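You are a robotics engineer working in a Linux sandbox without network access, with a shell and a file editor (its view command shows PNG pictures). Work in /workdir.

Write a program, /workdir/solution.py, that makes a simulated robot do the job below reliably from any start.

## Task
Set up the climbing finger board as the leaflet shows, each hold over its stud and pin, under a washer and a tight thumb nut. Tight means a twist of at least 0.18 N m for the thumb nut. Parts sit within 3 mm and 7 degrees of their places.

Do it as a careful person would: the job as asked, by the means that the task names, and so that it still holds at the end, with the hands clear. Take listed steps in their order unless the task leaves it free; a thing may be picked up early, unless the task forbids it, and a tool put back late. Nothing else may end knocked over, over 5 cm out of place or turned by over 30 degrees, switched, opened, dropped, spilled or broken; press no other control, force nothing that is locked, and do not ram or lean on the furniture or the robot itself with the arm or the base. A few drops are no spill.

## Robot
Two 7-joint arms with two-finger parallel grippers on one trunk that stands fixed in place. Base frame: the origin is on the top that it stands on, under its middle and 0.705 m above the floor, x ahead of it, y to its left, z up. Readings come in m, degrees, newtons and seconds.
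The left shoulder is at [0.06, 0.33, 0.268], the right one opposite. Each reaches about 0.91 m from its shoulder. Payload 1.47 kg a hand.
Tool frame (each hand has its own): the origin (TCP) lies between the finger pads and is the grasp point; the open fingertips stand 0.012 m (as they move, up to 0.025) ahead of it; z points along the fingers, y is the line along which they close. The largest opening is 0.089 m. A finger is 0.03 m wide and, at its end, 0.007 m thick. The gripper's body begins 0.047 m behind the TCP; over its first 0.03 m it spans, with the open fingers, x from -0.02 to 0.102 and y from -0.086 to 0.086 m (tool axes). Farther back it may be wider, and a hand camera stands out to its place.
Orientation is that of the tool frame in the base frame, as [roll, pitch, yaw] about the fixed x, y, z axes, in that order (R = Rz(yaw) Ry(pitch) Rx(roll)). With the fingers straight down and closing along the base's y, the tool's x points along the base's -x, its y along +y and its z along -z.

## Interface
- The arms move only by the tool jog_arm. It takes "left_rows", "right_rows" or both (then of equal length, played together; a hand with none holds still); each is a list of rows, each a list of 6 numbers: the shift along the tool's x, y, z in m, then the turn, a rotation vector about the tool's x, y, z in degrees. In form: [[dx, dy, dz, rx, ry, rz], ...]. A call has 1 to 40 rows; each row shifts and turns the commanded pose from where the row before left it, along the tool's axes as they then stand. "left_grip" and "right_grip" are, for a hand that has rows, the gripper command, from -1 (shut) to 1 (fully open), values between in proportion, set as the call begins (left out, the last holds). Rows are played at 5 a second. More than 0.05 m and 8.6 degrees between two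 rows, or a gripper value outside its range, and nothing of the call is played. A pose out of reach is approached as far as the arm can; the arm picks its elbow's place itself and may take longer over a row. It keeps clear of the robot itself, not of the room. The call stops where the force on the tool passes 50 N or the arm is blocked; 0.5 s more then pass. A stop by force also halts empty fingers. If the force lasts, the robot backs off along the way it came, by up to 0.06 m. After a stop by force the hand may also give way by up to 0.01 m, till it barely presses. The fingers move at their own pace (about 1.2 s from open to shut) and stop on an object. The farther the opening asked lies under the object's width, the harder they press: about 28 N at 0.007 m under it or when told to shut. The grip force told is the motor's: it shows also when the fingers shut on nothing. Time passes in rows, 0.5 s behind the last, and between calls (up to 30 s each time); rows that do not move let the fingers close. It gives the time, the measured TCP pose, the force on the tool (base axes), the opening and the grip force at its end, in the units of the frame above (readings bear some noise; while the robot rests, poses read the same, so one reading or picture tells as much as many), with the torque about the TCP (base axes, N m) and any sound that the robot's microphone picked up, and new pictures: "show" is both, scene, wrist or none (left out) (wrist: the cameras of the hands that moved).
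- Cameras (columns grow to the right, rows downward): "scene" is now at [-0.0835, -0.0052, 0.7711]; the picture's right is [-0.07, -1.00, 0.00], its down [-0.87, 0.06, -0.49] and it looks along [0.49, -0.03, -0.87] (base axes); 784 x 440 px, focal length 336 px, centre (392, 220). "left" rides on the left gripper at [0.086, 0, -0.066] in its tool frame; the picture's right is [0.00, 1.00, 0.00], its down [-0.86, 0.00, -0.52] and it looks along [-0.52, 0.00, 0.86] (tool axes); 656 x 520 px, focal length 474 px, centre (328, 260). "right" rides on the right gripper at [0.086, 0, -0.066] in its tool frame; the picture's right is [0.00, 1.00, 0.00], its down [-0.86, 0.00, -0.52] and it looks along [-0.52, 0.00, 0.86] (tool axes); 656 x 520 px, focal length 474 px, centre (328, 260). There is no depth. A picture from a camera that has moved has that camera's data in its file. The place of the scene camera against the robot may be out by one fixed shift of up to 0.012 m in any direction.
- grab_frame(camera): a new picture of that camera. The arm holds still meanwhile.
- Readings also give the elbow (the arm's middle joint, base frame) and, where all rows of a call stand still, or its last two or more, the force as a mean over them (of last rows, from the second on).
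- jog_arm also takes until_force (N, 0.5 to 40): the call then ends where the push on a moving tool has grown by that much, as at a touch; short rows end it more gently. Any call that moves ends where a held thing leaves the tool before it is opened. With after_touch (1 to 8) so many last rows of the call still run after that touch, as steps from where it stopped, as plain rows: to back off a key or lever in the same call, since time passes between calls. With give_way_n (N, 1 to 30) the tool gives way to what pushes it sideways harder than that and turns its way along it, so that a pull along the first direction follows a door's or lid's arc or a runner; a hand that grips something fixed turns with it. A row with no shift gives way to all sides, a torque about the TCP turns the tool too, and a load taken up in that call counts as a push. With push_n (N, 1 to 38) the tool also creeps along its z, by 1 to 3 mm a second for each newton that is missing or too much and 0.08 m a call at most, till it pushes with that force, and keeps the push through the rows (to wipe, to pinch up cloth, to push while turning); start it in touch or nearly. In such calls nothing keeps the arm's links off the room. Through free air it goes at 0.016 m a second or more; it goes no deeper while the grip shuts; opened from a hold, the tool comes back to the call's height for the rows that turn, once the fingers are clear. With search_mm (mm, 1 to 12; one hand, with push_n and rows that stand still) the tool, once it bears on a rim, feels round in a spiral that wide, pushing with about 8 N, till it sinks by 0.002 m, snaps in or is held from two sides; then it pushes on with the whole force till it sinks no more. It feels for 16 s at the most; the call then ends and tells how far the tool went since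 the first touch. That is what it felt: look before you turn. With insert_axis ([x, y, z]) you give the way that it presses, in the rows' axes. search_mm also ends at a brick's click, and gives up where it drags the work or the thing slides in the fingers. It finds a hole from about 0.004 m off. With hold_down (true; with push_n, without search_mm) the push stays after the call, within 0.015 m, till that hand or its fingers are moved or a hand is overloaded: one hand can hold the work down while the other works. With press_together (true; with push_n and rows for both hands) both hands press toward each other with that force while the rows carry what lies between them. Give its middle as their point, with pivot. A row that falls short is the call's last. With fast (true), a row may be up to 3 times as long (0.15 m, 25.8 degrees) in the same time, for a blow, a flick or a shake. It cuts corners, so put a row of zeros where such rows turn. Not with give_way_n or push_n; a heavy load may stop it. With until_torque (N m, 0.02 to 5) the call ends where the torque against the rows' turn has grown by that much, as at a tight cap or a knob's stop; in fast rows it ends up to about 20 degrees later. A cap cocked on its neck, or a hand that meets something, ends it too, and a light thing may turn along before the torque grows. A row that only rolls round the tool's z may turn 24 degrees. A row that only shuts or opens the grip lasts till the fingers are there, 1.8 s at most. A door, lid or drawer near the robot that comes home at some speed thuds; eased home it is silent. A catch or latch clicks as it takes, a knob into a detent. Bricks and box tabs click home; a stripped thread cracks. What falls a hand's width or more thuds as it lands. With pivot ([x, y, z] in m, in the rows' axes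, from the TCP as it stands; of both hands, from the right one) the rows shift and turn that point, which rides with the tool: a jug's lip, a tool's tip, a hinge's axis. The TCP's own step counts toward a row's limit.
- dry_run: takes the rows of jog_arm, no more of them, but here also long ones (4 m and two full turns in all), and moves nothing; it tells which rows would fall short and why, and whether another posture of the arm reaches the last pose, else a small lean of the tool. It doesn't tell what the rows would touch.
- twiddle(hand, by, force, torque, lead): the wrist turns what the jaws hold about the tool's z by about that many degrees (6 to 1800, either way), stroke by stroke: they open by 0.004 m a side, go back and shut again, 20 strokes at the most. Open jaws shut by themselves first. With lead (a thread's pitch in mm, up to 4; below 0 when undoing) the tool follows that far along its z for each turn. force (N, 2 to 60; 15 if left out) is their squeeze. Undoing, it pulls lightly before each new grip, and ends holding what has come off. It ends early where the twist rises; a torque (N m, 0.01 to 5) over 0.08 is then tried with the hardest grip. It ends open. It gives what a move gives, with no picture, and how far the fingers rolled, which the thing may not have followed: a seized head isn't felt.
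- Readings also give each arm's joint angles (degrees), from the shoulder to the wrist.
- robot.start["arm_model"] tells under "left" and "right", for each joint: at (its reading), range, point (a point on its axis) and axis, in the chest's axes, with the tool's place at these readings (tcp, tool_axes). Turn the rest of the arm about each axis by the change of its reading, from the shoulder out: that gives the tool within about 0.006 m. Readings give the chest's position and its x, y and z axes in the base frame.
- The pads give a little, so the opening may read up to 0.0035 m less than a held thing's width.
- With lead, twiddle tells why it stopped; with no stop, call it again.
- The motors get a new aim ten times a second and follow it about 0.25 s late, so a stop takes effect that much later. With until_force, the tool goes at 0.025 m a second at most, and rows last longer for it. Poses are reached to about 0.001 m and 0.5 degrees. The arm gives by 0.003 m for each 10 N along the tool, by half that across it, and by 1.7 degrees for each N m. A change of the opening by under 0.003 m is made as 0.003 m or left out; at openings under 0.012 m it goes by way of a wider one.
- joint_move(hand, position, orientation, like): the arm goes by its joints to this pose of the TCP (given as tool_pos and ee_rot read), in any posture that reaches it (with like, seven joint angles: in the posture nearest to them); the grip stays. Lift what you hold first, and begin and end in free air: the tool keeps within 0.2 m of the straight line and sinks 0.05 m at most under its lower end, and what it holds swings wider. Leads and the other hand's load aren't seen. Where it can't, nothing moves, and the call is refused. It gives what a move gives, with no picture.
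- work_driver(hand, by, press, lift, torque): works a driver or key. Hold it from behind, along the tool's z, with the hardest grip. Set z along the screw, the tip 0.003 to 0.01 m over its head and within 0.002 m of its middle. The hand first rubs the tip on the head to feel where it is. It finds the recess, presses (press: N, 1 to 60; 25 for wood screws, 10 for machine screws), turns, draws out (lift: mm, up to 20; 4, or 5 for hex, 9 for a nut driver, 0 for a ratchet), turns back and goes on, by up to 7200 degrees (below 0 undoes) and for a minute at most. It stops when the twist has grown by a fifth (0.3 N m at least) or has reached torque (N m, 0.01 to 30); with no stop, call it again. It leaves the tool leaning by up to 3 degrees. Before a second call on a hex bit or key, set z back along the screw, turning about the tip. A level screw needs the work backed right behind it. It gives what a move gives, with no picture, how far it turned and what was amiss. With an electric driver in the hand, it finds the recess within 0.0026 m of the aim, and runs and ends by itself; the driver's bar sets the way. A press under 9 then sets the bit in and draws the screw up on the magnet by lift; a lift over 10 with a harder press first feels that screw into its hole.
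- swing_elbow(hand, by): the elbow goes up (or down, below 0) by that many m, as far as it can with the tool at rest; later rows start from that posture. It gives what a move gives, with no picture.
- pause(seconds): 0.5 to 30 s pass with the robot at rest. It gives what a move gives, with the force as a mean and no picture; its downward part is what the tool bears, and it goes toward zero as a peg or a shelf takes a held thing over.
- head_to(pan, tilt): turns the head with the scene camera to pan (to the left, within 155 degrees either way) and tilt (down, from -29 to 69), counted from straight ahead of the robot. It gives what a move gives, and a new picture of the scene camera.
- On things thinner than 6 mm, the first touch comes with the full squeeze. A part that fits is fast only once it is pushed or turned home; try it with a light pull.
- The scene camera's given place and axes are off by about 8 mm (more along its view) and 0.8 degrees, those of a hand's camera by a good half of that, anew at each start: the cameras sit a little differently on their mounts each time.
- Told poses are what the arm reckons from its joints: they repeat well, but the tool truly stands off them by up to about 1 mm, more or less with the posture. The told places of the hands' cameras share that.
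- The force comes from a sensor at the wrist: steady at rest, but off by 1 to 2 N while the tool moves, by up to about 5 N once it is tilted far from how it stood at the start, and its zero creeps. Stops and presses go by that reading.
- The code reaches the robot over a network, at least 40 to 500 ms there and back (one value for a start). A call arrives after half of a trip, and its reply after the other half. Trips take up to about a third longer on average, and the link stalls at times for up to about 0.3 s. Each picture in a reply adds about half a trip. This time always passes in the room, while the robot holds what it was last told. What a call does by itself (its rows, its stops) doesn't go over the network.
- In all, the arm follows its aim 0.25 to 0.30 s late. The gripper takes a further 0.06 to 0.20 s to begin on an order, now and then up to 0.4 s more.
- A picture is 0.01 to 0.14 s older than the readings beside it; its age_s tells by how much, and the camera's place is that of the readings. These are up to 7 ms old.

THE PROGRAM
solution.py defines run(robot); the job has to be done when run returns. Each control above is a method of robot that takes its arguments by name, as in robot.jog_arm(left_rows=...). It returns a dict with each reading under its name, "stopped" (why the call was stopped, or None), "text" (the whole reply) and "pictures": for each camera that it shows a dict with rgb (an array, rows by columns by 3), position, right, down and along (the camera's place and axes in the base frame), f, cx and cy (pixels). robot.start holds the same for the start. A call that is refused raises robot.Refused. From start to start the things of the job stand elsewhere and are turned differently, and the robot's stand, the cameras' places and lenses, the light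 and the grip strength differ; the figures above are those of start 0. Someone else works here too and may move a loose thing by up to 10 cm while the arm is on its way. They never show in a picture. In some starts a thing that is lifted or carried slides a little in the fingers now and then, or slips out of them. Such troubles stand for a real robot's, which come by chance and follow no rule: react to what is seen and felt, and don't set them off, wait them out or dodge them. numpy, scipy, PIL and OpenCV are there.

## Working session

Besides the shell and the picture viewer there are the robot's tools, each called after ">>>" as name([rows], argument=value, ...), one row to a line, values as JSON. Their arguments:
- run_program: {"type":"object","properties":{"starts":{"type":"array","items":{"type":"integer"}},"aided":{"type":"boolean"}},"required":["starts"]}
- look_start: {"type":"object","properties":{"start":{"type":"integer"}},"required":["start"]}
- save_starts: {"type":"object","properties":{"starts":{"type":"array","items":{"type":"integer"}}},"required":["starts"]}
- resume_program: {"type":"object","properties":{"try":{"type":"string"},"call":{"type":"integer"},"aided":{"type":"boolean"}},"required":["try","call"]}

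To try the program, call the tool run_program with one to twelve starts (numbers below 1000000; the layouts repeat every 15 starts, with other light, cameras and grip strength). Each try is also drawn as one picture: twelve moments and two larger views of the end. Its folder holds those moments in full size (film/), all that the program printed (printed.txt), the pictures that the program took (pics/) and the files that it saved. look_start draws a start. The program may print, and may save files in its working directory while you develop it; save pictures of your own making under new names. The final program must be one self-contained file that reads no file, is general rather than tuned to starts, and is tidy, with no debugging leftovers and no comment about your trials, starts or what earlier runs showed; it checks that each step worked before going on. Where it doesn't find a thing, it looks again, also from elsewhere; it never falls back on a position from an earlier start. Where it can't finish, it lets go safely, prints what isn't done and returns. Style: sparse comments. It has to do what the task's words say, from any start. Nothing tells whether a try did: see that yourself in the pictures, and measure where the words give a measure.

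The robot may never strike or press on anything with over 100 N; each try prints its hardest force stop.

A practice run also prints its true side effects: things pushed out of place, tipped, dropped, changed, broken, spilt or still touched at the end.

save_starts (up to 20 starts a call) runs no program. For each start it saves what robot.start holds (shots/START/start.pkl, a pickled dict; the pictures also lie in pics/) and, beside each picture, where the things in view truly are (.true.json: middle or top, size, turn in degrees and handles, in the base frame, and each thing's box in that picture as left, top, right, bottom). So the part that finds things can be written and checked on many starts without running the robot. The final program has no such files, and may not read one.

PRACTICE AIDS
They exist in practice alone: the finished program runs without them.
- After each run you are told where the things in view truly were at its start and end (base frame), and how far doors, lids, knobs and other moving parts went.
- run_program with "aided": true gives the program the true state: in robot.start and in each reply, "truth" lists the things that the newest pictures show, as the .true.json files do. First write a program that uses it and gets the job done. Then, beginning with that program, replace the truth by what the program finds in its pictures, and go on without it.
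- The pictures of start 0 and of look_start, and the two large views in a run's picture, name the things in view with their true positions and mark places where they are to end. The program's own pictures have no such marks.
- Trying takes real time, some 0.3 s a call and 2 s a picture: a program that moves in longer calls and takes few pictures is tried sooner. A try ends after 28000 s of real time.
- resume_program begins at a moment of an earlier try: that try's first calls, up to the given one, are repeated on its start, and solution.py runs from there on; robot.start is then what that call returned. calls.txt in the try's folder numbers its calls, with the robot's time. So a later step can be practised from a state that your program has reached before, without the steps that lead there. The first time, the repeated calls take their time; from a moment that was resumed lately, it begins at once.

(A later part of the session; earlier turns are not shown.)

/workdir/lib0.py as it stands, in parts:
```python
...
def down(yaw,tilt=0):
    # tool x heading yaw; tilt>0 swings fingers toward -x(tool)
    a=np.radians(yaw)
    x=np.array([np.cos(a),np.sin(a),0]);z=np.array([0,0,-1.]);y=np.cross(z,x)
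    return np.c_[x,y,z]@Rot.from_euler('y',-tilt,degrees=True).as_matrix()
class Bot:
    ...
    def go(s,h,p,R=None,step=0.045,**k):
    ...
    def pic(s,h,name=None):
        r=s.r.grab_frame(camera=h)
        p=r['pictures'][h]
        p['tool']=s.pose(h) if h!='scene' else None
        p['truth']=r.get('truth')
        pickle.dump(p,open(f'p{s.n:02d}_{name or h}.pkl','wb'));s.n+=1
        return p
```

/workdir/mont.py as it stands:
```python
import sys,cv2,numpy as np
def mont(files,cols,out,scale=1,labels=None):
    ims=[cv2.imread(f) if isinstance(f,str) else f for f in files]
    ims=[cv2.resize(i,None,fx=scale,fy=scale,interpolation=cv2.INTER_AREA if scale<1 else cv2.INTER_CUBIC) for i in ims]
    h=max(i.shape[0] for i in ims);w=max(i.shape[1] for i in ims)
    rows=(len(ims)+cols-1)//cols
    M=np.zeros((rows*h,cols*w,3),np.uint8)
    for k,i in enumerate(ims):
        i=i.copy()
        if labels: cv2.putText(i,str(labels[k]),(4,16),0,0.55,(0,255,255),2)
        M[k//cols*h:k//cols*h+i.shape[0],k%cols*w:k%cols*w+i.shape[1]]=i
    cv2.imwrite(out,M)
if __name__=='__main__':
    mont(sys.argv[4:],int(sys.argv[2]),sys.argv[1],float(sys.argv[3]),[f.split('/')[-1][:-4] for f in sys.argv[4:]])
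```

```bash
cd /workdir; ls -R runs/003_start0; cut -c1-400 runs/003_start0/printed.txt | head -40; cat runs/003_start0/calls.txt | cut -c1-200; python3 mont.py v/a.png 3 1 runs/003_start0/pics/*[1-9]*_right.png
```

```text
runs/003_start0:
calls.txt
film
film.png
p00_right.pkl
p01_right.pkl
p02_right.pkl
p03_right.pkl
p04_right.pkl
p05_right.pkl
p06_right.pkl
p07_right.pkl
p08_right.pkl
pics
printed.txt
solution.py

runs/003_start0/film:
00_0s.png
01_0s.png
02_8s.png
03_8s.png
04_14s.png
05_14s.png
06_20s.png
07_20s.png
08_26s.png
09_26s.png
10_26s.png
11_26s.png

runs/003_start0/pics:
000_left.json
000_left.png
000_right.json
000_right.png
000_scene.json
000_scene.png
006_right.json
006_right.png
008_right.json
008_right.png
011_right.json
011_right.png
013_right.json
013_right.png
015_right.json
015_right.png
018_right.json
018_right.png
020_right.json
020_right.png
022_right.json
022_right.png
025_right.json
025_right.png
/workdir/runs/003_start0 ['Refused', '__class__', '__delattr__', '__dict__', '__dir__', '__doc__', '__eq__', '__firstlineno__', '__format__', '__ge__', '__getattr__', '__getattribute__', '__getstate__', '__gt__', '__hash__', '__init__', '__init_subclass__', '__le__', '__lt__', '__module__', '__ne__', '__new__', '__reduce__', '__reduce_ex__', '__repr__', '__setattr__', '__sizeof__', '__static_attri
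go left [0.45 0.45 0.35] err [0.  0.1 0.2] [0.1997 0.0002 0.1   ] None [75.5, -48.6, -59.2, 107.5, -40.5, 99.7, -160.7] [0.053, 0.537, 0.4819] 1.7
go right [ 0.5 -0.1  0.3] err [-0.3 -0.5 -0.4] [ 0.1003 -0.1998  0.2002] None [137.2, -12.5, -102.7, 100.7, -12.7, 76.9, -52.7] [0.1501, -0.3431, 0.5519] 4.9
time_s: 4.9
left_tool_pos: [0.4499, 0.4502, 0.35]
left_ee_rot: [-180.0, -0.1, -179.9]
left_wrist_force: [-0.1, -0.1, 0.3]
left_ft_torque: [0.02, -0.01, 0.0]
left_grip_width: 0.0889
left_gripper_force: 0.1
left_joint angles: [75.3, -48.6, -59.1, 107.7, -40.7, 99.6, -160.6]
left_elbow: [0.052, 0.5369, 0.4821]
right_tool_pos: [0.4997, -0.1005, 0.2996]
right_ee_rot: [-179.9, 0.2, 89.8]
right_wrist_force: [0.4, -0.7, -0.2]
right_ft_torque: [0.08, 0.05, 0.0]
right_grip_width: 0.0889
right_gripper_force: 0.1
right_joint angles: [137.2, -12.5, -102.7, 100.7, -12.7, 76.9, -52.7]
right_elbow: [0.1501, -0.3431, 0.5519]
right joints allow a turn about the tool's z of: [230.0, -150.0]
chest position: [0.0, 0.0, 0.268]
chest axes: [[1.0, 0.0, 0.0], [0.0, 1.0, 0.0], [0.0, 0.0, 1.0]]
head pan, tilt: [-3.9, 60.8]
go right [0.45 0.05 0.3 ] err [0.8 0.2 0.3] [ 0.0998 -0.2001 -0.0998] None [171.7, -26.3, -112.5, 87.5, -24.2, 82.5, 60.1] [0.2129, -0.3028, 0.5219] 8.1
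go right [0.4  0.11 0.22] err [-0.5  0.2  1.2] [0.042  0.3    0.0907] None [168.3, -34.2, -111.9, 100.0, -7.8, 62.8, 100.1] [0.2472, -0.319, 0.5001] 10.2
{'position': array([0.4746, 0.0349, 0.2452]), 'right': array([-0.7082, -0.706 , -0.0003]), 'down': array([-0.3968,  0.3976,  0.8273]), 'along': array([-0.584 ,  0.5861, -0.5617]), 'f': 474.1, 'cx': 328.0, 'cy': 260.0, 'age_s': 0.031, 'tool': (array([0.3995, 0.1102, 0.2212]), array([[ 0.6413, -0.7083, -0.295 ],
       [-0.6435, -0.7059,  0.296 ],
       [-0.4179,  0.    , -0.9085]])), 'truth': [{'name': 'red climbing hold', 'centre': [0.221, -0.08, 0.02], 'size': [0.057, 0.07, 0.022], 'yaw': 178.0, 'tilt': 0, 'foot_top_z': [0.009, 0.031]}, {'name': 'thick washer', 'centre': [0.683, 0.148, 0.018], 'size': [0.022, 0.022, 0.004], 'yaw': 45.0, 'tilt': 0, 'foot_top_z': [0.016, 0.02]}, {'name': 'blue climbing hold', 'centre': [0.184, -0.289, 0.0
go right [0.2222 0.1322 0.23  ] err [-0.9183 -0.8183 -1.7   ] [ 0.2635  0.0987 -0.3763] None [150.9, -13.9, -83.3, 121.8, 5.7, 52.1, 108.3] [0.1421, -0.316, 0.5541] 12.2
go right [0.3  0.21 0.23] err [0.4 0.5 0.8] [-0.3964 -0.4012  0.2798] None [102.9, 30.8, -56.8, 91.6, 47.8, 75.0, 80.6] [0.064, -0.15, 0.5051] 14.5
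go right [0.3778 0.2878 0.23  ] err [ 0.6183 -0.3817  1.    ] [ 0.3    -0.1     0.0003] None [76.3, 52.8, -45.9, 50.6, 55.1, 88.1, 86.8] [0.1571, -0.0912, 0.416] 16.5
go right [0.4228 0.2428 0.14  ] err [0.4183 0.0183 0.6   ] [-0.0519 -0.1    -0.1931] None [79.0, 55.3, -48.9, 64.0, 54.7, 79.5, 76.5] [0.148, -0.0819, 0.4061] 18.2
go right [0.345 0.165 0.14 ] err [-0.8  0.  -0.7] [ 0.0482 -0.0002 -0.1932] None [102.0, 36.7, -58.0, 100.9, 50.8, 66.6, 70.0] [0.062, -0.128, 0.486] 20.0
go right [0.2672 0.0872 0.14  ] err [-0.7183 -0.2183 -0.3   ] [0.1774 0.1003 0.2898] None [132.0, 16.4, -76.6, 127.7, 39.9, 52.5, 75.6] [0.0351, -0.2259, 0.5459] 21.7
go right [0.416 0.093 0.25 ] err [0.5 2.  0.2] [-0.0484  0.1001 -0.0856] None [114.2, 46.4, -76.0, 89.1, 13.9, 76.7, 86.0] [0.0162, -0.1081, 0.461] 24.0
go right [0.416 0.093 0.12 ] err [-0.1 -0.6  0.4] [-0.2     0.2     0.0003] None [99.7, 38.4, -59.9, 103.7, 37.8, 61.0, 70.4] [0.0709, -0.1231, 0.4808] 25.9
1 1.7 s jog_arm
2 4.9 s jog_arm
3 8.1 s jog_arm
4 10.2 s jog_arm
5 10.5 s grab_frame
6 12.2 s jog_arm
7 12.4 s grab_frame
8 14.5 s jog_arm
9 14.7 s grab_frame
10 16.5 s jog_arm
11 16.7 s grab_frame
12 18.2 s jog_arm
13 18.5 s grab_frame
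14 20.0 s jog_arm
15 20.2 s grab_frame
16 21.7 s jog_arm
17 21.9 s grab_frame
18 24.0 s jog_arm
19 24.2 s grab_frame
20 25.9 s jog_arm
21 26.1 s grab_frame
```

View /workdir/v/a.png

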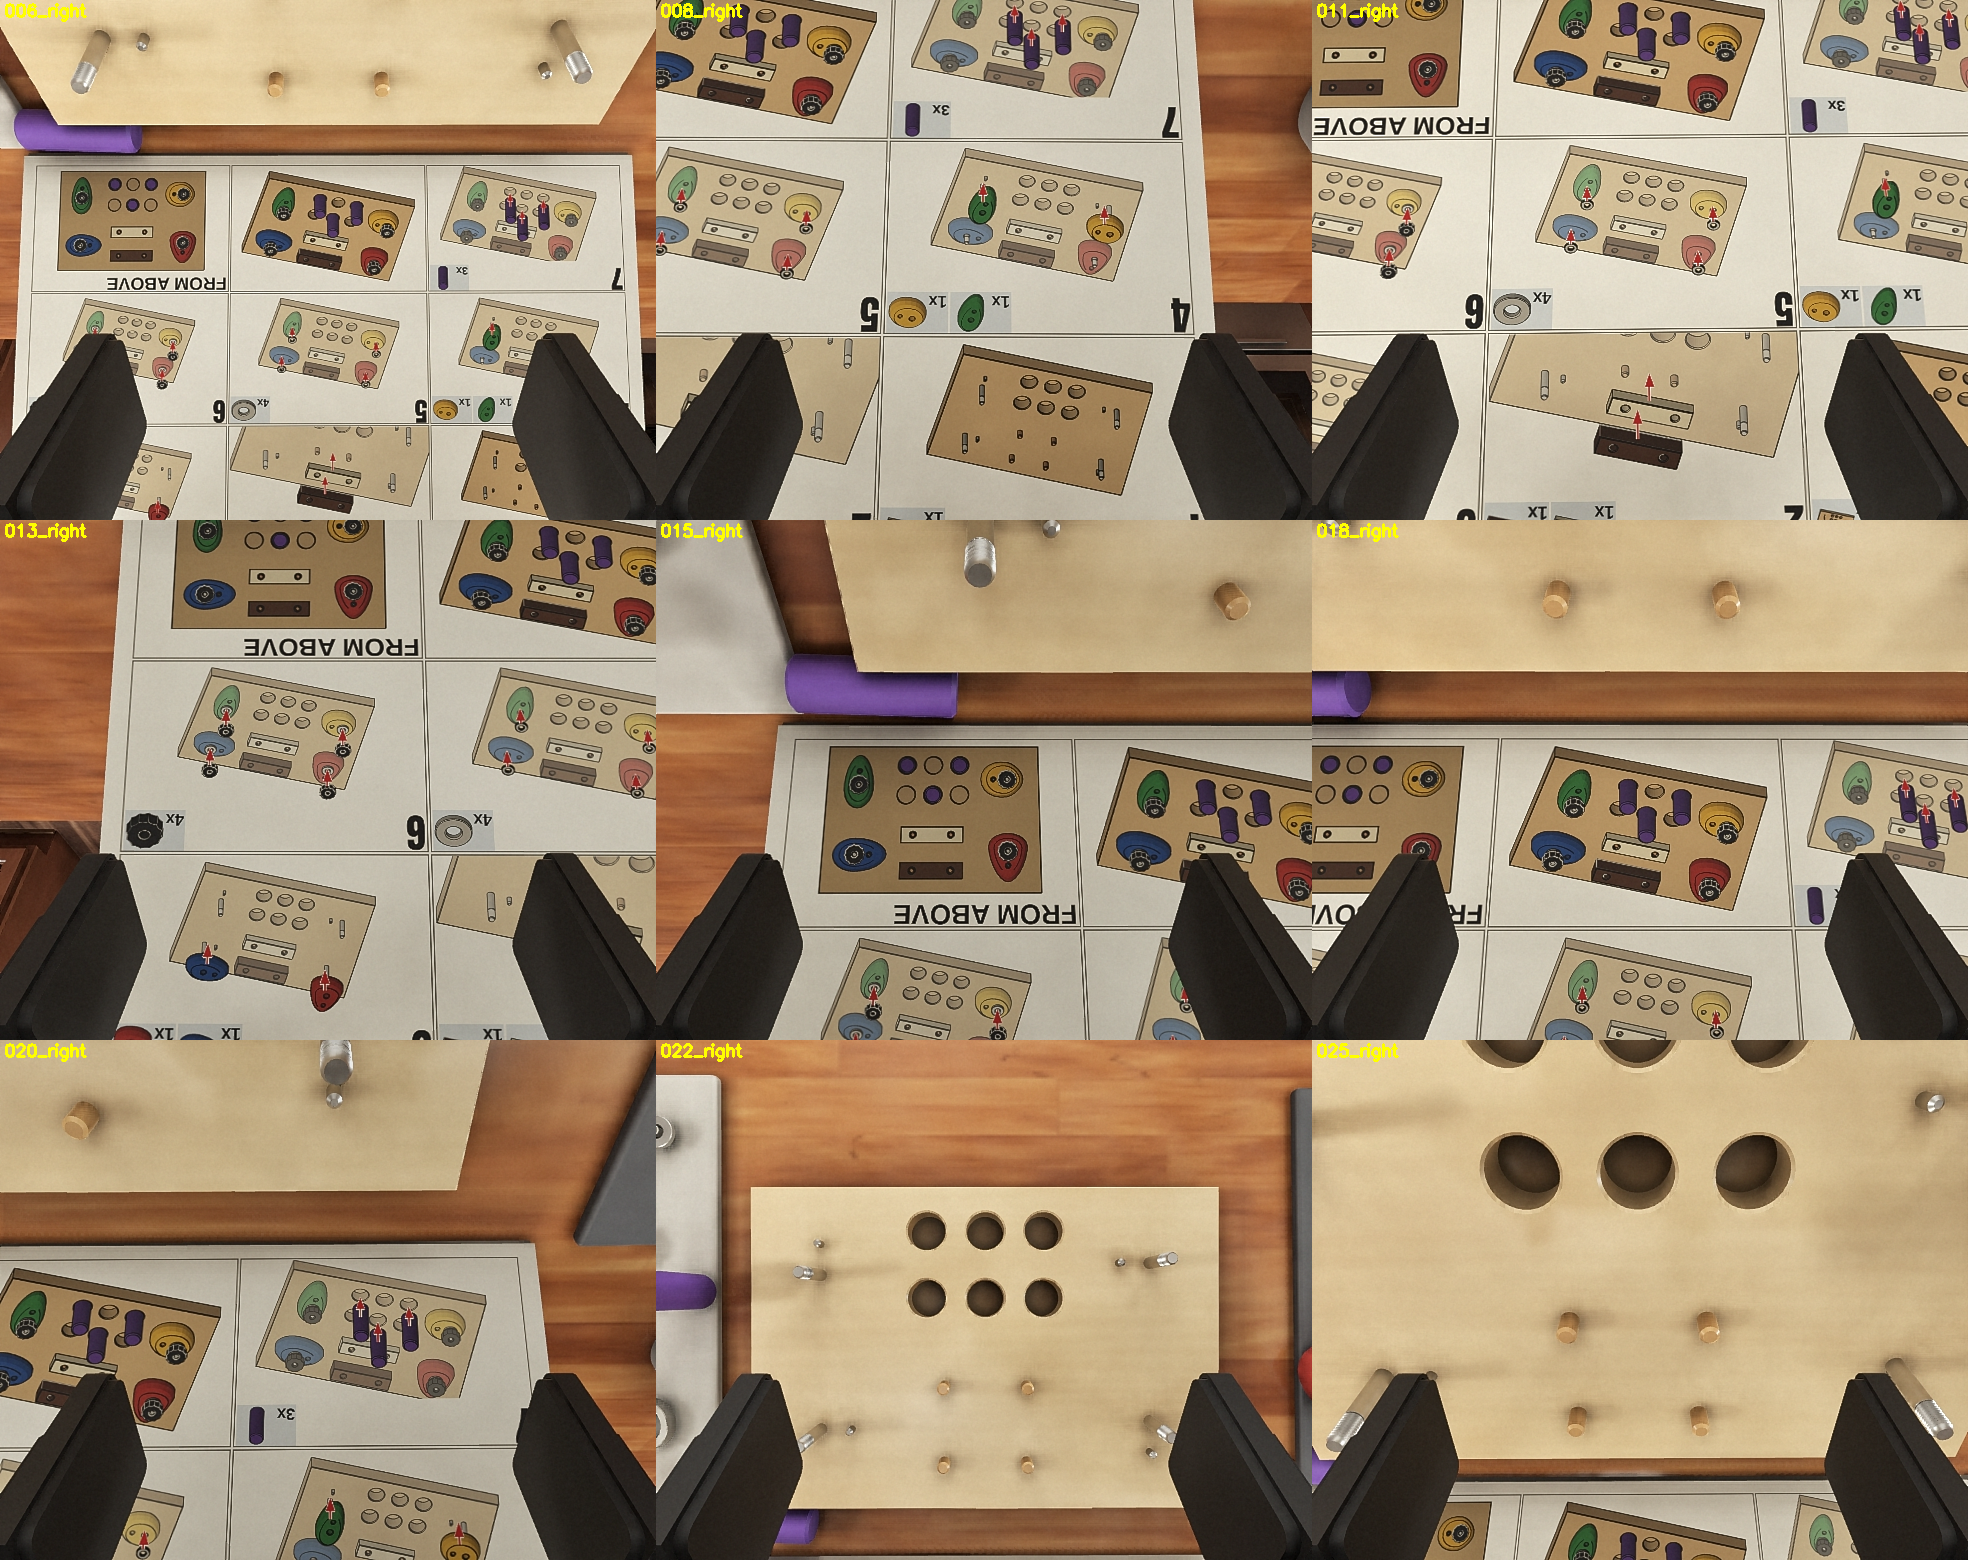

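```bash
cd /workdir; python3 -c "
import cv2,numpy as np
from mont import mont
P='runs/003_start0/pics/'
a=cv2.imread(P+'015_right.png')[215:385,150:400][::-1,::-1]
b=cv2.imread(P+'018_right.png')[215:395,190:470][::-1,::-1]
c=cv2.imread(P+'011_right.png')[330:500,170:450][::-1,::-1]
d=cv2.imread(P+'013_right.png')[335:515,150:400][::-1,::-1]
mont([a,b,c,d],2,'v/a.png',3.2)
"
cat > solution.py <<'E'
import sys,os
sys.path.insert(0,'/workdir')
from lib0 import *
def run(robot):
    b=Bot(robot)
    b.go('left',[0.45,0.45,0.35])
    b.go('right',[0.5,-0.1,0.3],down(90))
    b.go('right',[0.45,0.05,0.3],down(0))
    b.go('right',[0.40,0.11,0.22],down(-45,20))
    b.pic('right')
    u=np.array([1,1,0])/2**.5
    b.go('right',np.array([0.345,0.165,0.16])+0.11*u,down(-45,15));b.pic('right')
    b.go('right',[0.38,0.13,0.25],down(-45,-31));b.pic('right')
    b.go('right',[0.25,-0.17,0.30],down(-45,-15));b.pic('right')
    b.go('right',[0.4,-0.3,0.30],down(-45,-15))
    b.go('left',[0.65,0.29,0.25],down(225,-20));b.pic('left')
E
```

```text
(no output)
```

View /workdir/v/a.png

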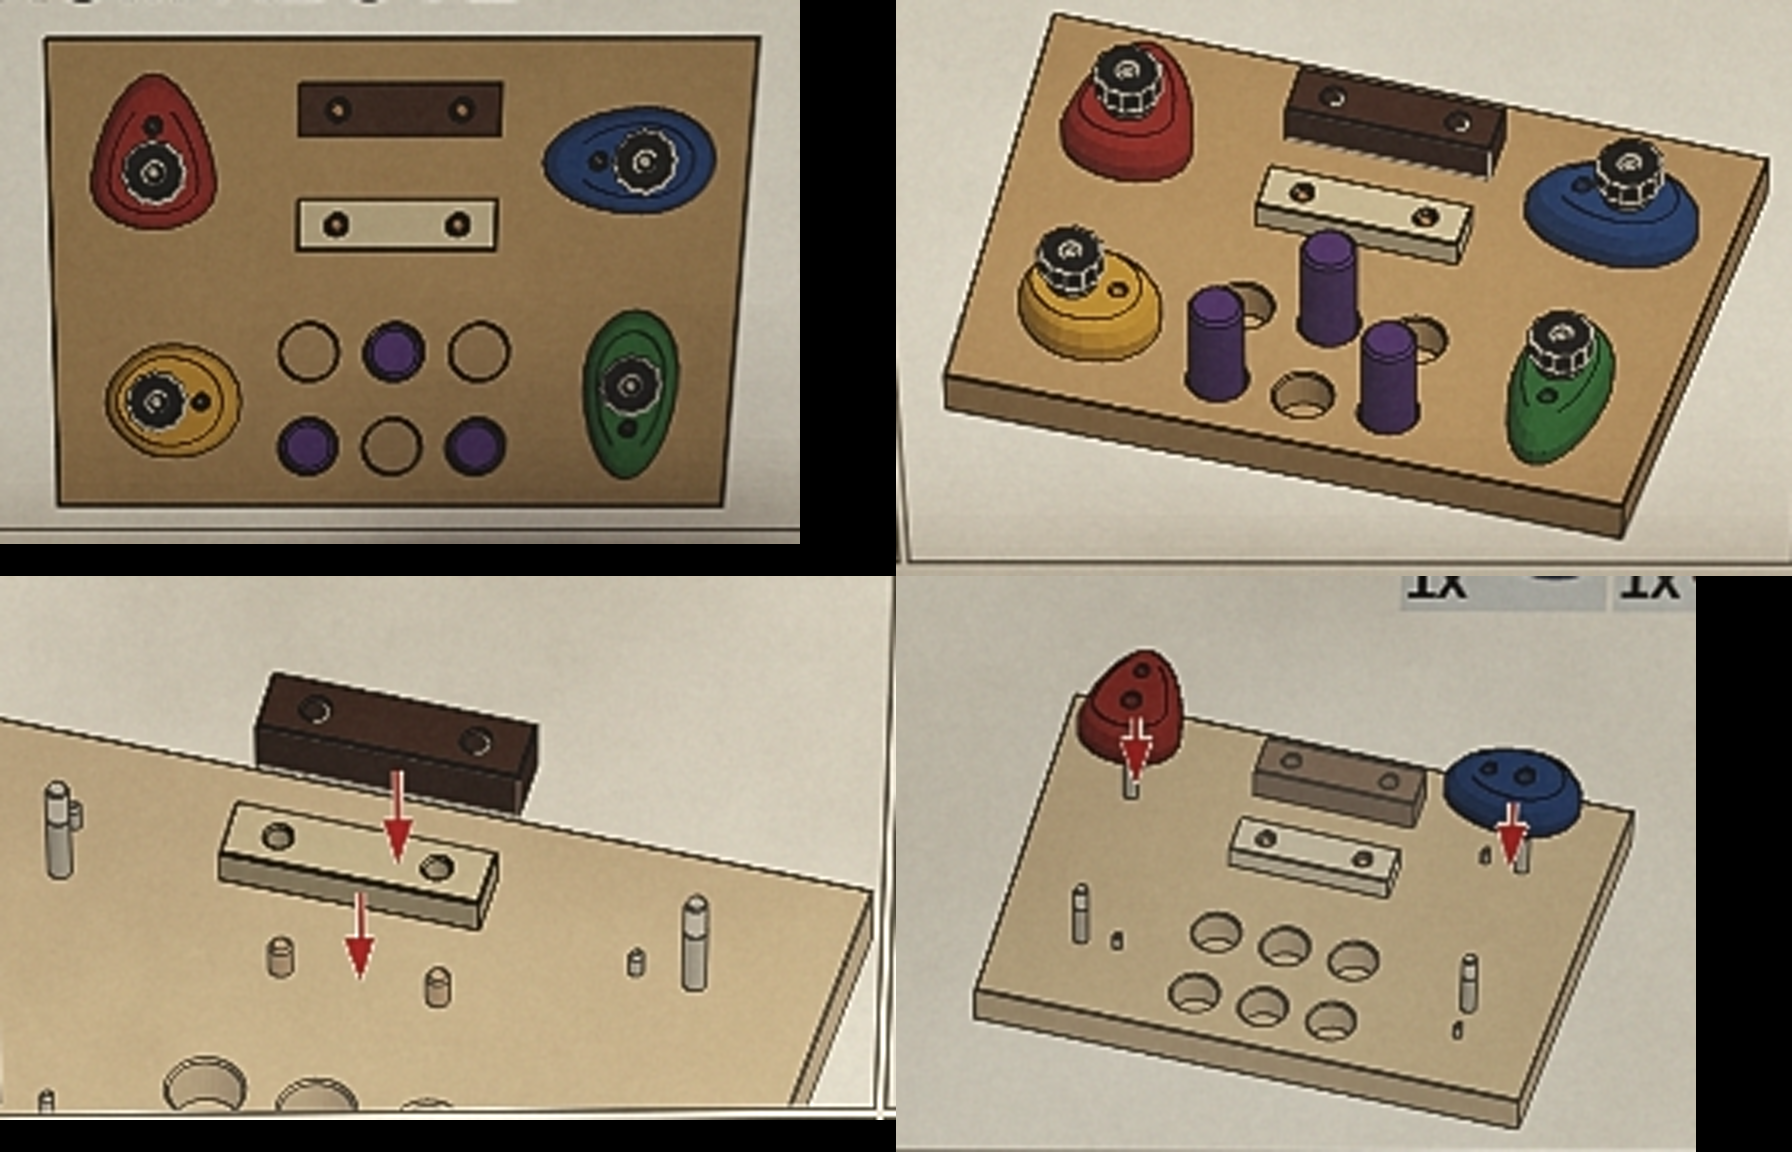

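>>> run_program(starts=[1,2,3,4,5,6,7,8,9,10,11,12], aided=true)

```text
start 1: the program ran to its end; ended at 19 s after 14 calls; force stops 0; side effects: none; picture: runs/004_start1/film.png
truly, at the start (base frame, m): red climbing hold middle [0.253, -0.106, 0.02], turned 53.0 degrees; thick washer middle [0.683, 0.148, 0.018], turned 45.0 degrees; blue climbing hold middle [0.226, -0.298, 0.02], turned 107.0 degrees; thick washer middle [0.724, 0.19, 0.018], turned 45.0 degrees; yellow climbing hold middle [0.166, -0.187, 0.02], turned 45.0 degrees; thick washer middle [0.765, 0.231, 0.018], turned 45.0 degrees; thick washer middle [0.806, 0.272, 0.018], turned 45.0 degrees; dark finger rung middle [0.175, -0.069, 0.019], turned 45.0 degrees; pale finger rung middle [0.129, -0.015, 0.016], turned 70.0 degrees; climbing peg middle [0.58, 0.279, 0.044], turned -154.0 degrees; climbing peg middle [0.696, 0.491, 0.012], turned -44.0 degrees; climbing peg middle [0.764, 0.288, 0.044], turned -80.0 degrees; thumb nut middle [0.659, 0.313, 0.017], turned -41.0 degrees; thumb nut middle [0.513, 0.337, 0.017], turned 165.0 degrees; thumb nut middle [0.672, 0.236, 0.017], turned 160.0 degrees; thumb nut middle [0.726, 0.374, 0.017], turned -4.0 degrees
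truly, at the end (base frame, m): red climbing hold middle [0.253, -0.106, 0.02], turned 53.0 degrees; thick washer middle [0.683, 0.148, 0.018], turned 45.0 degrees; blue climbing hold middle [0.226, -0.298, 0.02], turned 107.0 degrees; thick washer middle [0.724, 0.19, 0.018], turned 45.0 degrees; yellow climbing hold middle [0.166, -0.187, 0.02], turned 45.0 degrees; thick washer middle [0.765, 0.231, 0.018], turned 45.0 degrees; green climbing hold middle [0.352, -0.242, 0.02], turned 53.0 degrees; thick washer middle [0.806, 0.272, 0.018], turned 45.0 degrees; dark finger rung middle [0.175, -0.069, 0.019], turned 45.0 degrees; pale finger rung middle [0.129, -0.015, 0.016], turned 70.0 degrees; climbing peg middle [0.58, 0.279, 0.044], turned -154.0 degrees; climbing peg middle [0.696, 0.491, 0.012], turned -44.0 degrees; climbing peg middle [0.764, 0.288, 0.044], turned -80.0 degrees; thumb nut middle [0.659, 0.313, 0.017], turned -41.0 degrees; thumb nut middle [0.513, 0.337, 0.017], turned 165.0 degrees; thumb nut middle [0.672, 0.236, 0.017], turned 160.0 degrees
go left [0.45 0.45 0.35] err [-0.4  0.2 -0.8] [ 0.2     0.1    -0.0002] None [74.2, -47.5, -59.2, 108.0, -39.7, 98.7, -161.5] [0.05, 0.5328, 0.4861] 1.6
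go right [ 0.5 -0.1  0.3] err [0.1 0.  0.2] [-0.1003  0.1998  0.2002] None [134.8, -14.0, -99.5, 101.0, -14.1, 76.9, -51.5] [0.1528, -0.3498, 0.5499] 4.7
go right [0.45 0.05 0.3 ] err [-0.9  0.4 -0.2] [-0.1007 -0.3998 -0.2003] None [171.2, -27.1, -111.2, 87.4, -25.1, 83.2, 60.8] [0.2159, -0.3049, 0.5198] 7.7
go right [0.4  0.11 0.22] err [ 1.3 -0.1 -0.1] [0.0341 0.1    0.094 ] None [170.1, -33.7, -112.0, 99.2, -12.6, 64.1, 103.6] [0.2449, -0.3128, 0.5009] 9.8
go right [0.4228 0.2428 0.16  ] err [-13.0817 -84.7817  38.6   ] [-0.  -3.1  0. ] None [175.5, -64.4, -92.7, 86.8, -49.6, 78.3, 124.9] [0.3289, -0.2991, 0.392] 11.0
go right [0.38 0.13 0.25] err [ 29.   26.7 -51.3] [  0.2818 -48.5999   0.1272] None [175.2, -65.0, -91.8, 87.3, -50.9, 78.9, 125.6] [0.33, -0.3002, 0.39] 12.0
go right [ 0.25 -0.17  0.3 ] err [ 0.1  0.3 -0.2] [0.0741 0.0001 0.0966] None [119.0, -64.2, -35.2, 138.9, -41.6, 110.5, 139.0] [0.2049, -0.53, 0.4341] 14.6
go right [ 0.4 -0.3  0.3] err [ 0.2 -0.1  0.3] [-0.3    -0.2    -0.0005] None [108.3, -79.2, -44.4, 130.8, -63.9, 120.5, 110.9] [0.1831, -0.5849, 0.3601] 16.5
go left [0.65 0.29 0.25] err [0.4 0.3 1.2] [-0.1659 -0.0998 -0.0942] None [148.9, -54.3, -114.7, 54.6, -29.8, 102.8, -115.6] [0.2991, 0.419, 0.4211] 18.6

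start 2: the program ran to its end; ended at 21 s after 14 calls; force stops 0; side effects: none; picture: runs/004_start2/film.png
truly, at the start (base frame, m): red climbing hold middle [0.255, -0.083, 0.02], turned 33.0 degrees; thick washer middle [0.683, 0.148, 0.018], turned 45.0 degrees; blue climbing hold middle [0.232, -0.325, 0.02], turned 156.0 degrees; thick washer middle [0.724, 0.19, 0.018], turned 45.0 degrees; yellow climbing hold middle [0.166, -0.187, 0.02], turned 45.0 degrees; thick washer middle [0.765, 0.231, 0.018], turned 45.0 degrees; green climbing hold middle [0.389, -0.209, 0.02], turned -116.0 degrees; thick washer middle [0.806, 0.272, 0.018], turned 45.0 degrees; dark finger rung middle [0.175, -0.069, 0.019], turned 45.0 degrees; pale finger rung middle [0.072, -0.16, 0.016], turned 34.0 degrees; climbing peg middle [0.703, 0.383, 0.044], turned -1.0 degrees; climbing peg middle [0.527, 0.351, 0.044], turned 106.0 degrees; climbing peg middle [0.617, 0.303, 0.044], turned -17.0 degrees; thumb nut middle [0.829, 0.221, 0.013], turned -112.0 degrees; thumb nut middle [0.777, 0.161, 0.01], turned 95.0 degrees; thumb nut middle [0.552, 0.245, 0.017], turned -142.0 degrees
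truly, at the end (base frame, m): red climbing hold middle [0.255, -0.083, 0.02], turned 33.0 degrees; thick washer middle [0.683, 0.148, 0.018], turned 45.0 degrees; blue climbing hold middle [0.232, -0.325, 0.02], turned 156.0 degrees; thick washer middle [0.724, 0.19, 0.018], turned 45.0 degrees; yellow climbing hold middle [0.166, -0.187, 0.02], turned 45.0 degrees; thick washer middle [0.765, 0.231, 0.018], turned 45.0 degrees; green climbing hold middle [0.389, -0.209, 0.02], turned -116.0 degrees; thick washer middle [0.806, 0.272, 0.018], turned 45.0 degrees; dark finger rung middle [0.175, -0.069, 0.019], turned 45.0 degrees; pale finger rung middle [0.072, -0.16, 0.016], turned 34.0 degrees; climbing peg middle [0.703, 0.383, 0.044], turned -1.0 degrees; climbing peg middle [0.527, 0.351, 0.044], turned 106.0 degrees; climbing peg middle [0.617, 0.303, 0.044], turned -17.0 degrees; thumb nut middle [0.829, 0.221, 0.013], turned -112.0 degrees; thumb nut middle [0.777, 0.161, 0.01], turned 95.0 degrees; thumb nut middle [0.552, 0.245, 0.017], turned -142.0 degrees
go left [0.45 0.45 0.35] err [ 0.3 -0.9 -0.1] [0. 0. 0.] None [79.7, -53.8, -58.1, 107.2, -44.8, 103.5, -156.9] [0.0639, 0.5539, 0.4639] 2.7
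go right [ 0.5 -0.1  0.3] err [ 0.2 -0.3  0.1] [ 0.0997 -0.2002 -0.1998] None [137.2, -12.9, -102.6, 100.5, -13.0, 77.2, -52.8] [0.151, -0.3439, 0.5509] 5.8
go right [0.45 0.05 0.3 ] err [0.5 0.7 0.5] [ 0.1003 -0.0997  0.3001] None [171.6, -26.4, -112.2, 87.6, -24.4, 82.5, 60.8] [0.2131, -0.304, 0.5219] 8.8
go right [0.4  0.11 0.22] err [-0.2 -0.2 -0.1] [-0.0341  0.1    -0.094 ] None [170.5, -32.8, -112.8, 99.5, -11.4, 63.9, 102.8] [0.241, -0.3109, 0.503] 10.9
go right [0.4228 0.2428 0.16  ] err [-14.5817 -84.1817  38.2   ] [-0.0287 -3.4    -0.0958] None [175.5, -64.2, -93.0, 87.0, -49.0, 77.9, 124.6] [0.3279, -0.2988, 0.3929] 12.4
go right [0.38 0.13 0.25] err [ 28.1  27.7 -51.2] [  0.2117 -48.7003  -0.1198] None [175.4, -65.2, -91.7, 87.1, -50.9, 79.0, 125.5] [0.3301, -0.299, 0.39] 13.5
go right [ 0.25 -0.17  0.3 ] err [-0.9 -0.4 -1. ] [ 0.2231 -0.2992  0.2908] None [118.8, -64.6, -35.0, 139.2, -41.5, 110.4, 139.3] [0.2052, -0.5309, 0.4331] 16.2
go right [ 0.4 -0.3  0.3] err [-0.4 -0.1  1.2] [-0. -0.  0.] None [108.3, -79.4, -44.1, 131.1, -64.0, 120.6, 111.0] [0.1829, -0.5848, 0.359] 18.3
go left [0.65 0.29 0.25] err [ 0.  -0.3 -0.1] [-0.266  -0.1998 -0.0946] None [147.6, -57.2, -108.5, 54.4, -35.1, 104.4, -113.3] [0.302, 0.425, 0.4129] 20.4

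start 3: the program ran to its end; ended at 26 s after 14 calls; force stops 0; side effects: none; picture: runs/004_start3/film.png
truly, at the start (base frame, m): red climbing hold middle [0.253, -0.106, 0.02], turned 53.0 degrees; thick washer middle [0.683, 0.148, 0.018], turned 45.0 degrees; blue climbing hold middle [0.278, -0.263, 0.02], turned 132.0 degrees; thick washer middle [0.724, 0.19, 0.018], turned 45.0 degrees; yellow climbing hold middle [0.166, -0.187, 0.02], turned 45.0 degrees; thick washer middle [0.765, 0.231, 0.018], turned 45.0 degrees; green climbing hold middle [0.413, -0.196, 0.019], turned 8.0 degrees; thick washer middle [0.806, 0.272, 0.018], turned 45.0 degrees; dark finger rung middle [0.175, -0.069, 0.019], turned 45.0 degrees; pale finger rung middle [0.092, -0.071, 0.016], turned 45.0 degrees; climbing peg middle [0.509, 0.297, 0.044], turned 129.0 degrees; climbing peg middle [0.786, 0.321, 0.044], turned 144.0 degrees; climbing peg middle [0.657, 0.346, 0.044], turned -132.0 degrees; thumb nut middle [0.658, 0.108, 0.01], turned -78.0 degrees; thumb nut middle [0.63, 0.187, 0.017], turned 108.0 degrees; thumb nut middle [0.583, 0.247, 0.017], turned 169.0 degrees
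truly, at the end (base frame, m): red climbing hold middle [0.253, -0.106, 0.02], turned 53.0 degrees; thick washer middle [0.683, 0.148, 0.018], turned 45.0 degrees; blue climbing hold middle [0.278, -0.263, 0.02], turned 132.0 degrees; thick washer middle [0.724, 0.19, 0.018], turned 45.0 degrees; yellow climbing hold middle [0.166, -0.187, 0.02], turned 45.0 degrees; thick washer middle [0.765, 0.231, 0.018], turned 45.0 degrees; green climbing hold middle [0.413, -0.196, 0.019], turned 8.0 degrees; thick washer middle [0.806, 0.272, 0.018], turned 45.0 degrees; dark finger rung middle [0.175, -0.069, 0.019], turned 45.0 degrees; pale finger rung middle [0.092, -0.071, 0.016], turned 45.0 degrees; climbing peg middle [0.509, 0.297, 0.044], turned 129.0 degrees; climbing peg middle [0.786, 0.321, 0.044], turned 144.0 degrees; climbing peg middle [0.657, 0.346, 0.044], turned -132.0 degrees; thumb nut middle [0.658, 0.108, 0.01], turned -78.0 degrees; thumb nut middle [0.63, 0.187, 0.017], turned 108.0 degrees; thumb nut middle [0.583, 0.247, 0.017], turned 169.0 degrees
go left [0.45 0.45 0.35] err [0.4 0.1 0.4] [0.1998 0.0002 0.1   ] None [55.9, -29.6, -55.9, 109.6, -24.0, 88.3, -175.5] [0.0291, 0.453, 0.5369] 1.8
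go right [ 0.5 -0.1  0.3] err [-0.4 -1.1 -0.2] [-0.1003 -0.2999 -0.1003] None [-26.4, 5.7, 56.6, 101.2, -5.2, 75.8, -58.7] [0.131, -0.3159, 0.5571] 5.2
go right [0.45 0.05 0.3 ] err [1.7 0.3 0.5] [ 0.0002 -0.2     0.1   ] None [2.9, 19.3, 50.1, 87.8, -14.7, 80.0, 54.1] [0.1859, -0.2832, 0.534] 8.4
go right [0.4  0.11 0.22] err [-0.7  0.3  1. ] [ 0.0687 -0.2     0.1878] None [5.3, 22.1, 46.2, 99.7, 4.9, 63.1, 92.1] [0.2, -0.2789, 0.5259] 10.7
go right [0.4228 0.2428 0.16  ] err [-0.7817  1.2183 -0.2   ] [ 0.1224 -0.0005 -0.2898] None [31.7, 49.7, 36.8, 65.5, -13.5, 68.3, 106.2] [0.2569, -0.1711, 0.4262] 13.0
go right [0.38 0.13 0.25] err [ 0.3 -0.4  0.8] [ 0.2971 -0.0994  0.1719] None [48.1, 27.0, 25.4, 81.9, -38.5, 89.8, 123.4] [0.1608, -0.1839, 0.5068] 15.8
go right [ 0.25 -0.17  0.3 ] err [0.  0.6 2.3] [-0.326   0.0997  0.0968] None [38.6, -46.7, 10.8, 143.2, -7.2, 83.7, 92.0] [-0.0849, -0.4329, 0.5071] 19.5
go right [ 0.4 -0.3  0.3] err [-0.9  0.5 -0.6] [-0.3     0.2     0.0005] None [28.6, -35.1, -11.8, 138.3, -21.7, 70.8, 69.8] [-0.0461, -0.4002, 0.537] 22.7
go left [0.65 0.29 0.25] err [ 0.2  0.2 -0.1] [ 0.0686  0.1    -0.1879] None [149.9, -51.8, -120.1, 55.6, -25.1, 101.0, -117.4] [0.2959, 0.4139, 0.4292] 24.9

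start 4: the program ran to its end; ended at 22 s after 14 calls; force stops 0; side effects: none; picture: runs/004_start4/film.png
truly, at the start (base frame, m): red climbing hold middle [0.253, -0.106, 0.02], turned 53.0 degrees; thick washer middle [0.683, 0.148, 0.018], turned 45.0 degrees; thick washer middle [0.724, 0.19, 0.018], turned 45.0 degrees; yellow climbing hold middle [0.166, -0.187, 0.02], turned 45.0 degrees; thick washer middle [0.765, 0.231, 0.018], turned 45.0 degrees; thick washer middle [0.806, 0.272, 0.018], turned 45.0 degrees; dark finger rung middle [0.175, -0.069, 0.019], turned 45.0 degrees; climbing peg middle [0.61, 0.274, 0.044], turned 11.0 degrees; climbing peg middle [0.701, 0.284, 0.044], turned 174.0 degrees; climbing peg middle [0.493, 0.33, 0.044], turned 44.0 degrees; thumb nut middle [0.798, 0.168, 0.014], turned -137.0 degrees; thumb nut middle [0.756, 0.143, 0.01], turned 69.0 degrees; thumb nut middle [0.605, 0.457, 0.017], turned 140.0 degrees; thumb nut middle [0.686, 0.214, 0.017], turned -48.0 degrees; finger board leaflet middle [0.239, 0.27, 0.133], turned 45.0 degrees; finger board middle [0.416, 0.093, 0.033], turned 45.0 degrees
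truly, at the end (base frame, m): red climbing hold middle [0.253, -0.106, 0.02], turned 53.0 degrees; thick washer middle [0.683, 0.148, 0.018], turned 45.0 degrees; blue climbing hold middle [0.239, -0.344, 0.02], turned 77.0 degrees; thick washer middle [0.724, 0.19, 0.018], turned 45.0 degrees; yellow climbing hold middle [0.166, -0.187, 0.02], turned 45.0 degrees; thick washer middle [0.765, 0.231, 0.018], turned 45.0 degrees; green climbing hold middle [0.319, -0.218, 0.02], turned -162.0 degrees; thick washer middle [0.806, 0.272, 0.018], turned 45.0 degrees; dark finger rung middle [0.175, -0.069, 0.019], turned 45.0 degrees; pale finger rung middle [0.262, -0.272, 0.016], turned 135.0 degrees; climbing peg middle [0.61, 0.274, 0.044], turned 11.0 degrees; climbing peg middle [0.701, 0.284, 0.044], turned 174.0 degrees; climbing peg middle [0.493, 0.33, 0.044], turned 44.0 degrees; thumb nut middle [0.798, 0.168, 0.014], turned -137.0 degrees; thumb nut middle [0.756, 0.143, 0.01], turned 69.0 degrees; thumb nut middle [0.605, 0.457, 0.017], turned 140.0 degrees
go left [0.45 0.45 0.35] err [0.2 0.6 0.3] [ 0.1999 -0.0998  0.1002] None [76.1, -49.6, -59.0, 107.5, -41.4, 100.3, -160.0] [0.054, 0.5401, 0.4789] 2.1
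go right [ 0.5 -0.1  0.3] err [0.  0.4 0.3] [ 0.1998 -0.2002 -0.0997] None [136.8, -13.6, -101.6, 100.4, -13.7, 77.4, -52.1] [0.1531, -0.347, 0.5501] 5.3
go right [0.45 0.05 0.3 ] err [ 0.7 -0.1  0.9] [0.2    0.0002 0.1   ] None [171.1, -26.5, -111.6, 87.7, -24.6, 82.5, 60.6] [0.2141, -0.3051, 0.5222] 8.4
go right [0.4  0.11 0.22] err [-0.2 -0.5 -0.9] [ 0.0368 -0.0003  0.3759] None [170.1, -33.2, -112.4, 99.7, -11.9, 63.7, 103.5] [0.243, -0.3131, 0.502] 10.5
go right [0.4228 0.2428 0.16  ] err [-14.3817 -84.9817  37.8   ] [ 0.1713 -3.3002 -0.0901] None [175.2, -65.5, -91.7, 87.1, -50.7, 78.7, 125.3] [0.3309, -0.2999, 0.3878] 11.9
go right [0.38 0.13 0.25] err [ 27.9  27.5 -52.2] [  0.4114 -48.7008  -0.1371] None [175.1, -65.0, -91.9, 87.6, -50.8, 78.5, 125.5] [0.3301, -0.3001, 0.3901] 13.0
go right [ 0.25 -0.17  0.3 ] err [-0.2  0.7  1.8] [ 0.1 -0.   0. ] None [119.9, -64.4, -35.1, 138.5, -41.7, 111.1, 139.4] [0.208, -0.5279, 0.433] 15.8
go right [ 0.4 -0.3  0.3] err [-0.3  0.1  0.4] [-0.2741  0.0003 -0.0966] None [108.9, -79.7, -44.2, 130.9, -64.3, 121.2, 111.3] [0.1858, -0.5839, 0.357] 18.5
go left [0.65 0.29 0.25] err [-0.2  1.  -0.5] [0.0316 0.0002 0.1879] None [147.6, -55.4, -111.8, 55.4, -31.9, 102.9, -114.9] [0.2989, 0.4241, 0.418] 21.5

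start 5: the program ran to its end; ended at 30 s after 14 calls; force stops 0; side effects: fb leaflet is still touched; picture: runs/004_start5/film.png
truly, at the start (base frame, m): red climbing hold middle [0.243, -0.082, 0.02], turned 136.0 degrees; thick washer middle [0.683, 0.148, 0.018], turned 45.0 degrees; blue climbing hold middle [0.185, -0.277, 0.02], turned -38.0 degrees; thick washer middle [0.724, 0.19, 0.018], turned 45.0 degrees; yellow climbing hold middle [0.166, -0.187, 0.02], turned 45.0 degrees; thick washer middle [0.765, 0.231, 0.018], turned 45.0 degrees; green climbing hold middle [0.313, -0.28, 0.02], turned 105.0 degrees; dark finger rung middle [0.175, -0.069, 0.019], turned 45.0 degrees; pale finger rung middle [0.072, -0.116, 0.016], turned -126.0 degrees; climbing peg middle [0.71, 0.413, 0.044], turned -41.0 degrees; climbing peg middle [0.556, 0.357, 0.044], turned 27.0 degrees; climbing peg middle [0.635, 0.441, 0.044], turned 4.0 degrees; thumb nut middle [0.666, 0.331, 0.017], turned -85.0 degrees; thumb nut middle [0.632, 0.365, 0.017], turned 39.0 degrees; thumb nut middle [0.782, 0.361, 0.01], turned -132.0 degrees; thumb nut middle [0.878, 0.268, 0.008], turned -150.0 degrees
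truly, at the end (base frame, m): red climbing hold middle [0.244, -0.082, 0.02], turned 136.0 degrees; thick washer middle [0.683, 0.148, 0.018], turned 45.0 degrees; blue climbing hold middle [0.185, -0.278, 0.02], turned -38.0 degrees; thick washer middle [0.724, 0.189, 0.018], turned 45.0 degrees; yellow climbing hold middle [0.166, -0.188, 0.02], turned 45.0 degrees; thick washer middle [0.765, 0.23, 0.018], turned 45.0 degrees; green climbing hold middle [0.313, -0.28, 0.02], turned 105.0 degrees; dark finger rung middle [0.176, -0.069, 0.019], turned 45.0 degrees; pale finger rung middle [0.072, -0.116, 0.016], turned -126.0 degrees; climbing peg middle [0.71, 0.413, 0.044], turned -41.0 degrees; climbing peg middle [0.557, 0.357, 0.044], turned 27.0 degrees; climbing peg middle [0.635, 0.441, 0.044], turned 4.0 degrees; thumb nut middle [0.666, 0.331, 0.017], turned -85.0 degrees; thumb nut middle [0.632, 0.365, 0.017], turned 39.0 degrees; thumb nut middle [0.782, 0.361, 0.01], turned -132.0 degrees; thumb nut middle [0.878, 0.268, 0.008], turned -150.0 degrees
go left [0.45 0.45 0.35] err [0.9 0.  0.8] [-0.1     0.0001 -0.1   ] None [15.5, -15.4, -27.7, 110.8, -7.3, 83.0, 169.5] [0.0349, 0.3618, 0.5629] 2.0
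go right [ 0.5 -0.1  0.3] err [ 0.3  0.5 -0.1] [ 0.0997 -0.2002 -0.1998] None [-22.2, 5.6, 52.3, 100.9, -4.7, 75.8, -59.0] [0.1319, -0.3142, 0.5559] 5.6
go right [0.45 0.05 0.3 ] err [ 0.2 -0.6 -0.7] [0.0997 0.1003 0.3999] None [4.0, 18.0, 48.2, 88.9, -13.6, 79.1, 53.8] [0.1809, -0.282, 0.536] 9.0
go right [0.4  0.11 0.22] err [0. 0. 1.] [-0.1    -0.2    -0.0002] None [6.6, 21.8, 44.5, 99.5, 5.7, 63.4, 91.3] [0.1979, -0.2768, 0.526] 11.5
go right [0.4228 0.2428 0.16  ] err [ 0.7183 -0.3817 -0.7   ] [ 0.0484  0.0998 -0.1933] None [33.1, 48.9, 33.8, 65.5, -10.9, 68.2, 104.9] [0.2531, -0.1691, 0.4281] 14.8
go right [0.38 0.13 0.25] err [ 0.3 -0.9  0.1] [-0. -0.  0.] None [48.4, 27.1, 24.8, 81.8, -38.2, 89.9, 123.1] [0.1601, -0.1841, 0.507] 17.7
go right [ 0.25 -0.17  0.3 ] err [-1.5  1.  -0.9] [ 0.0519  0.1    -0.1931] None [39.4, -47.3, 10.6, 144.0, -7.4, 83.2, 92.3] [-0.0849, -0.4371, 0.5052] 21.4
go right [ 0.4 -0.3  0.3] err [-0.4 -1.2  1.5] [-0.1022 -0.4     0.3867] None [30.9, -35.4, -14.0, 137.7, -22.4, 71.6, 70.5] [-0.0431, -0.4071, 0.5362] 24.2
go left [0.65 0.29 0.25] err [-64.2  54.9  34.4] [-2.3871 -6.1657 13.5963] stopped in row 6 (left hand): the arm was blocked (upper arm on something outside); the commanded pose is now the measured one [-135.3, -56.2, 85.5, 76.2, 58.2, 115.0, 175.2] [0.2679, 0.1971, 0.434] 28.5

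start 6: the program ran to its end; ended at 24 s after 14 calls; force stops 0; side effects: none; picture: runs/004_start6/film.png
truly, at the start (base frame, m): red climbing hold middle [0.212, -0.029, 0.02], turned 150.0 degrees; thick washer middle [0.683, 0.148, 0.018], turned 45.0 degrees; blue climbing hold middle [0.333, -0.246, 0.02], turned 114.0 degrees; thick washer middle [0.724, 0.19, 0.018], turned 45.0 degrees; yellow climbing hold middle [0.166, -0.187, 0.02], turned 45.0 degrees; thick washer middle [0.765, 0.231, 0.018], turned 45.0 degrees; green climbing hold middle [0.413, -0.191, 0.019], turned -149.0 degrees; thick washer middle [0.806, 0.272, 0.018], turned 45.0 degrees; dark finger rung middle [0.122, -0.132, 0.019], turned 62.0 degrees; pale finger rung middle [0.092, -0.071, 0.016], turned 45.0 degrees; climbing peg middle [0.585, 0.327, 0.044], turned -147.0 degrees; climbing peg middle [0.783, 0.308, 0.044], turned 168.0 degrees; climbing peg middle [0.641, 0.446, 0.044], turned 75.0 degrees; thumb nut middle [0.611, 0.266, 0.017], turned 11.0 degrees; thumb nut middle [0.559, 0.238, 0.017], turned -33.0 degrees; thumb nut middle [0.791, 0.183, 0.013], turned -125.0 degrees
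truly, at the end (base frame, m): red climbing hold middle [0.212, -0.029, 0.02], turned 150.0 degrees; thick washer middle [0.683, 0.148, 0.018], turned 45.0 degrees; blue climbing hold middle [0.333, -0.246, 0.02], turned 114.0 degrees; thick washer middle [0.724, 0.19, 0.018], turned 45.0 degrees; yellow climbing hold middle [0.166, -0.187, 0.02], turned 45.0 degrees; thick washer middle [0.765, 0.231, 0.018], turned 45.0 degrees; green climbing hold middle [0.413, -0.191, 0.019], turned -149.0 degrees; thick washer middle [0.806, 0.272, 0.018], turned 45.0 degrees; dark finger rung middle [0.122, -0.132, 0.019], turned 62.0 degrees; pale finger rung middle [0.092, -0.071, 0.016], turned 45.0 degrees; climbing peg middle [0.585, 0.327, 0.044], turned -147.0 degrees; climbing peg middle [0.783, 0.308, 0.044], turned 168.0 degrees; climbing peg middle [0.641, 0.446, 0.044], turned 75.0 degrees; thumb nut middle [0.611, 0.266, 0.017], turned 11.0 degrees; thumb nut middle [0.559, 0.238, 0.017], turned -33.0 degrees; thumb nut middle [0.791, 0.183, 0.013], turned -125.0 degrees
go left [0.45 0.45 0.35] err [0.3 0.2 0.4] [0.2 0.1 0. ] None [55.5, -29.6, -55.6, 109.8, -24.0, 88.1, -175.5] [0.028, 0.453, 0.537] 1.9
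go right [ 0.5 -0.1  0.3] err [-0.9  0.1  0. ] [-0.   0.1  0. ] None [-26.5, 5.5, 56.6, 101.4, -4.6, 75.6, -58.8] [0.1299, -0.3161, 0.557] 5.0
go right [0.45 0.05 0.3 ] err [ 0.8 -0.4  0.5] [-0.2002  0.0997  0.2002] None [2.9, 18.9, 50.1, 88.2, -14.8, 79.9, 54.3] [0.1838, -0.283, 0.5342] 8.2
go right [0.4  0.11 0.22] err [-0.5 -0.4  0. ] [-0.3687 -0.1995 -0.1883] None [5.4, 22.5, 46.1, 99.4, 4.6, 63.6, 91.8] [0.201, -0.2791, 0.5252] 10.3
go right [0.4228 0.2428 0.16  ] err [0.4183 0.0183 1.9   ] [ 0.1481 -0.1003 -0.193 ] None [31.5, 49.6, 36.8, 65.3, -13.3, 68.6, 106.0] [0.2573, -0.1719, 0.4259] 13.0
go right [0.38 0.13 0.25] err [-0.1 -0.7 -0.6] [-0.003   0.0001  0.1714] None [48.2, 27.3, 25.3, 81.8, -38.4, 90.0, 123.5] [0.1612, -0.183, 0.5071] 15.3
go right [ 0.25 -0.17  0.3 ] err [-1.3  1.7  0.6] [ 0.1     0.3    -0.0003] None [39.0, -47.2, 11.0, 143.7, -7.4, 83.2, 92.4] [-0.086, -0.436, 0.5052] 18.8
go right [ 0.4 -0.3  0.3] err [-0.2  0.4 -0.9] [-0.1    -0.1    -0.0001] None [29.1, -35.1, -12.4, 138.2, -21.7, 70.8, 69.8] [-0.0451, -0.401, 0.5369] 21.6
go left [0.65 0.29 0.25] err [ 0.6  0.2 -0.1] [-0.0311  0.3002 -0.1875] None [150.3, -52.1, -120.3, 54.8, -25.1, 101.5, -117.5] [0.297, 0.413, 0.4268] 23.8

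start 7: the program ran to its end; ended at 20 s after 14 calls; force stops 0; side effects: none; picture: runs/004_start7/film.png
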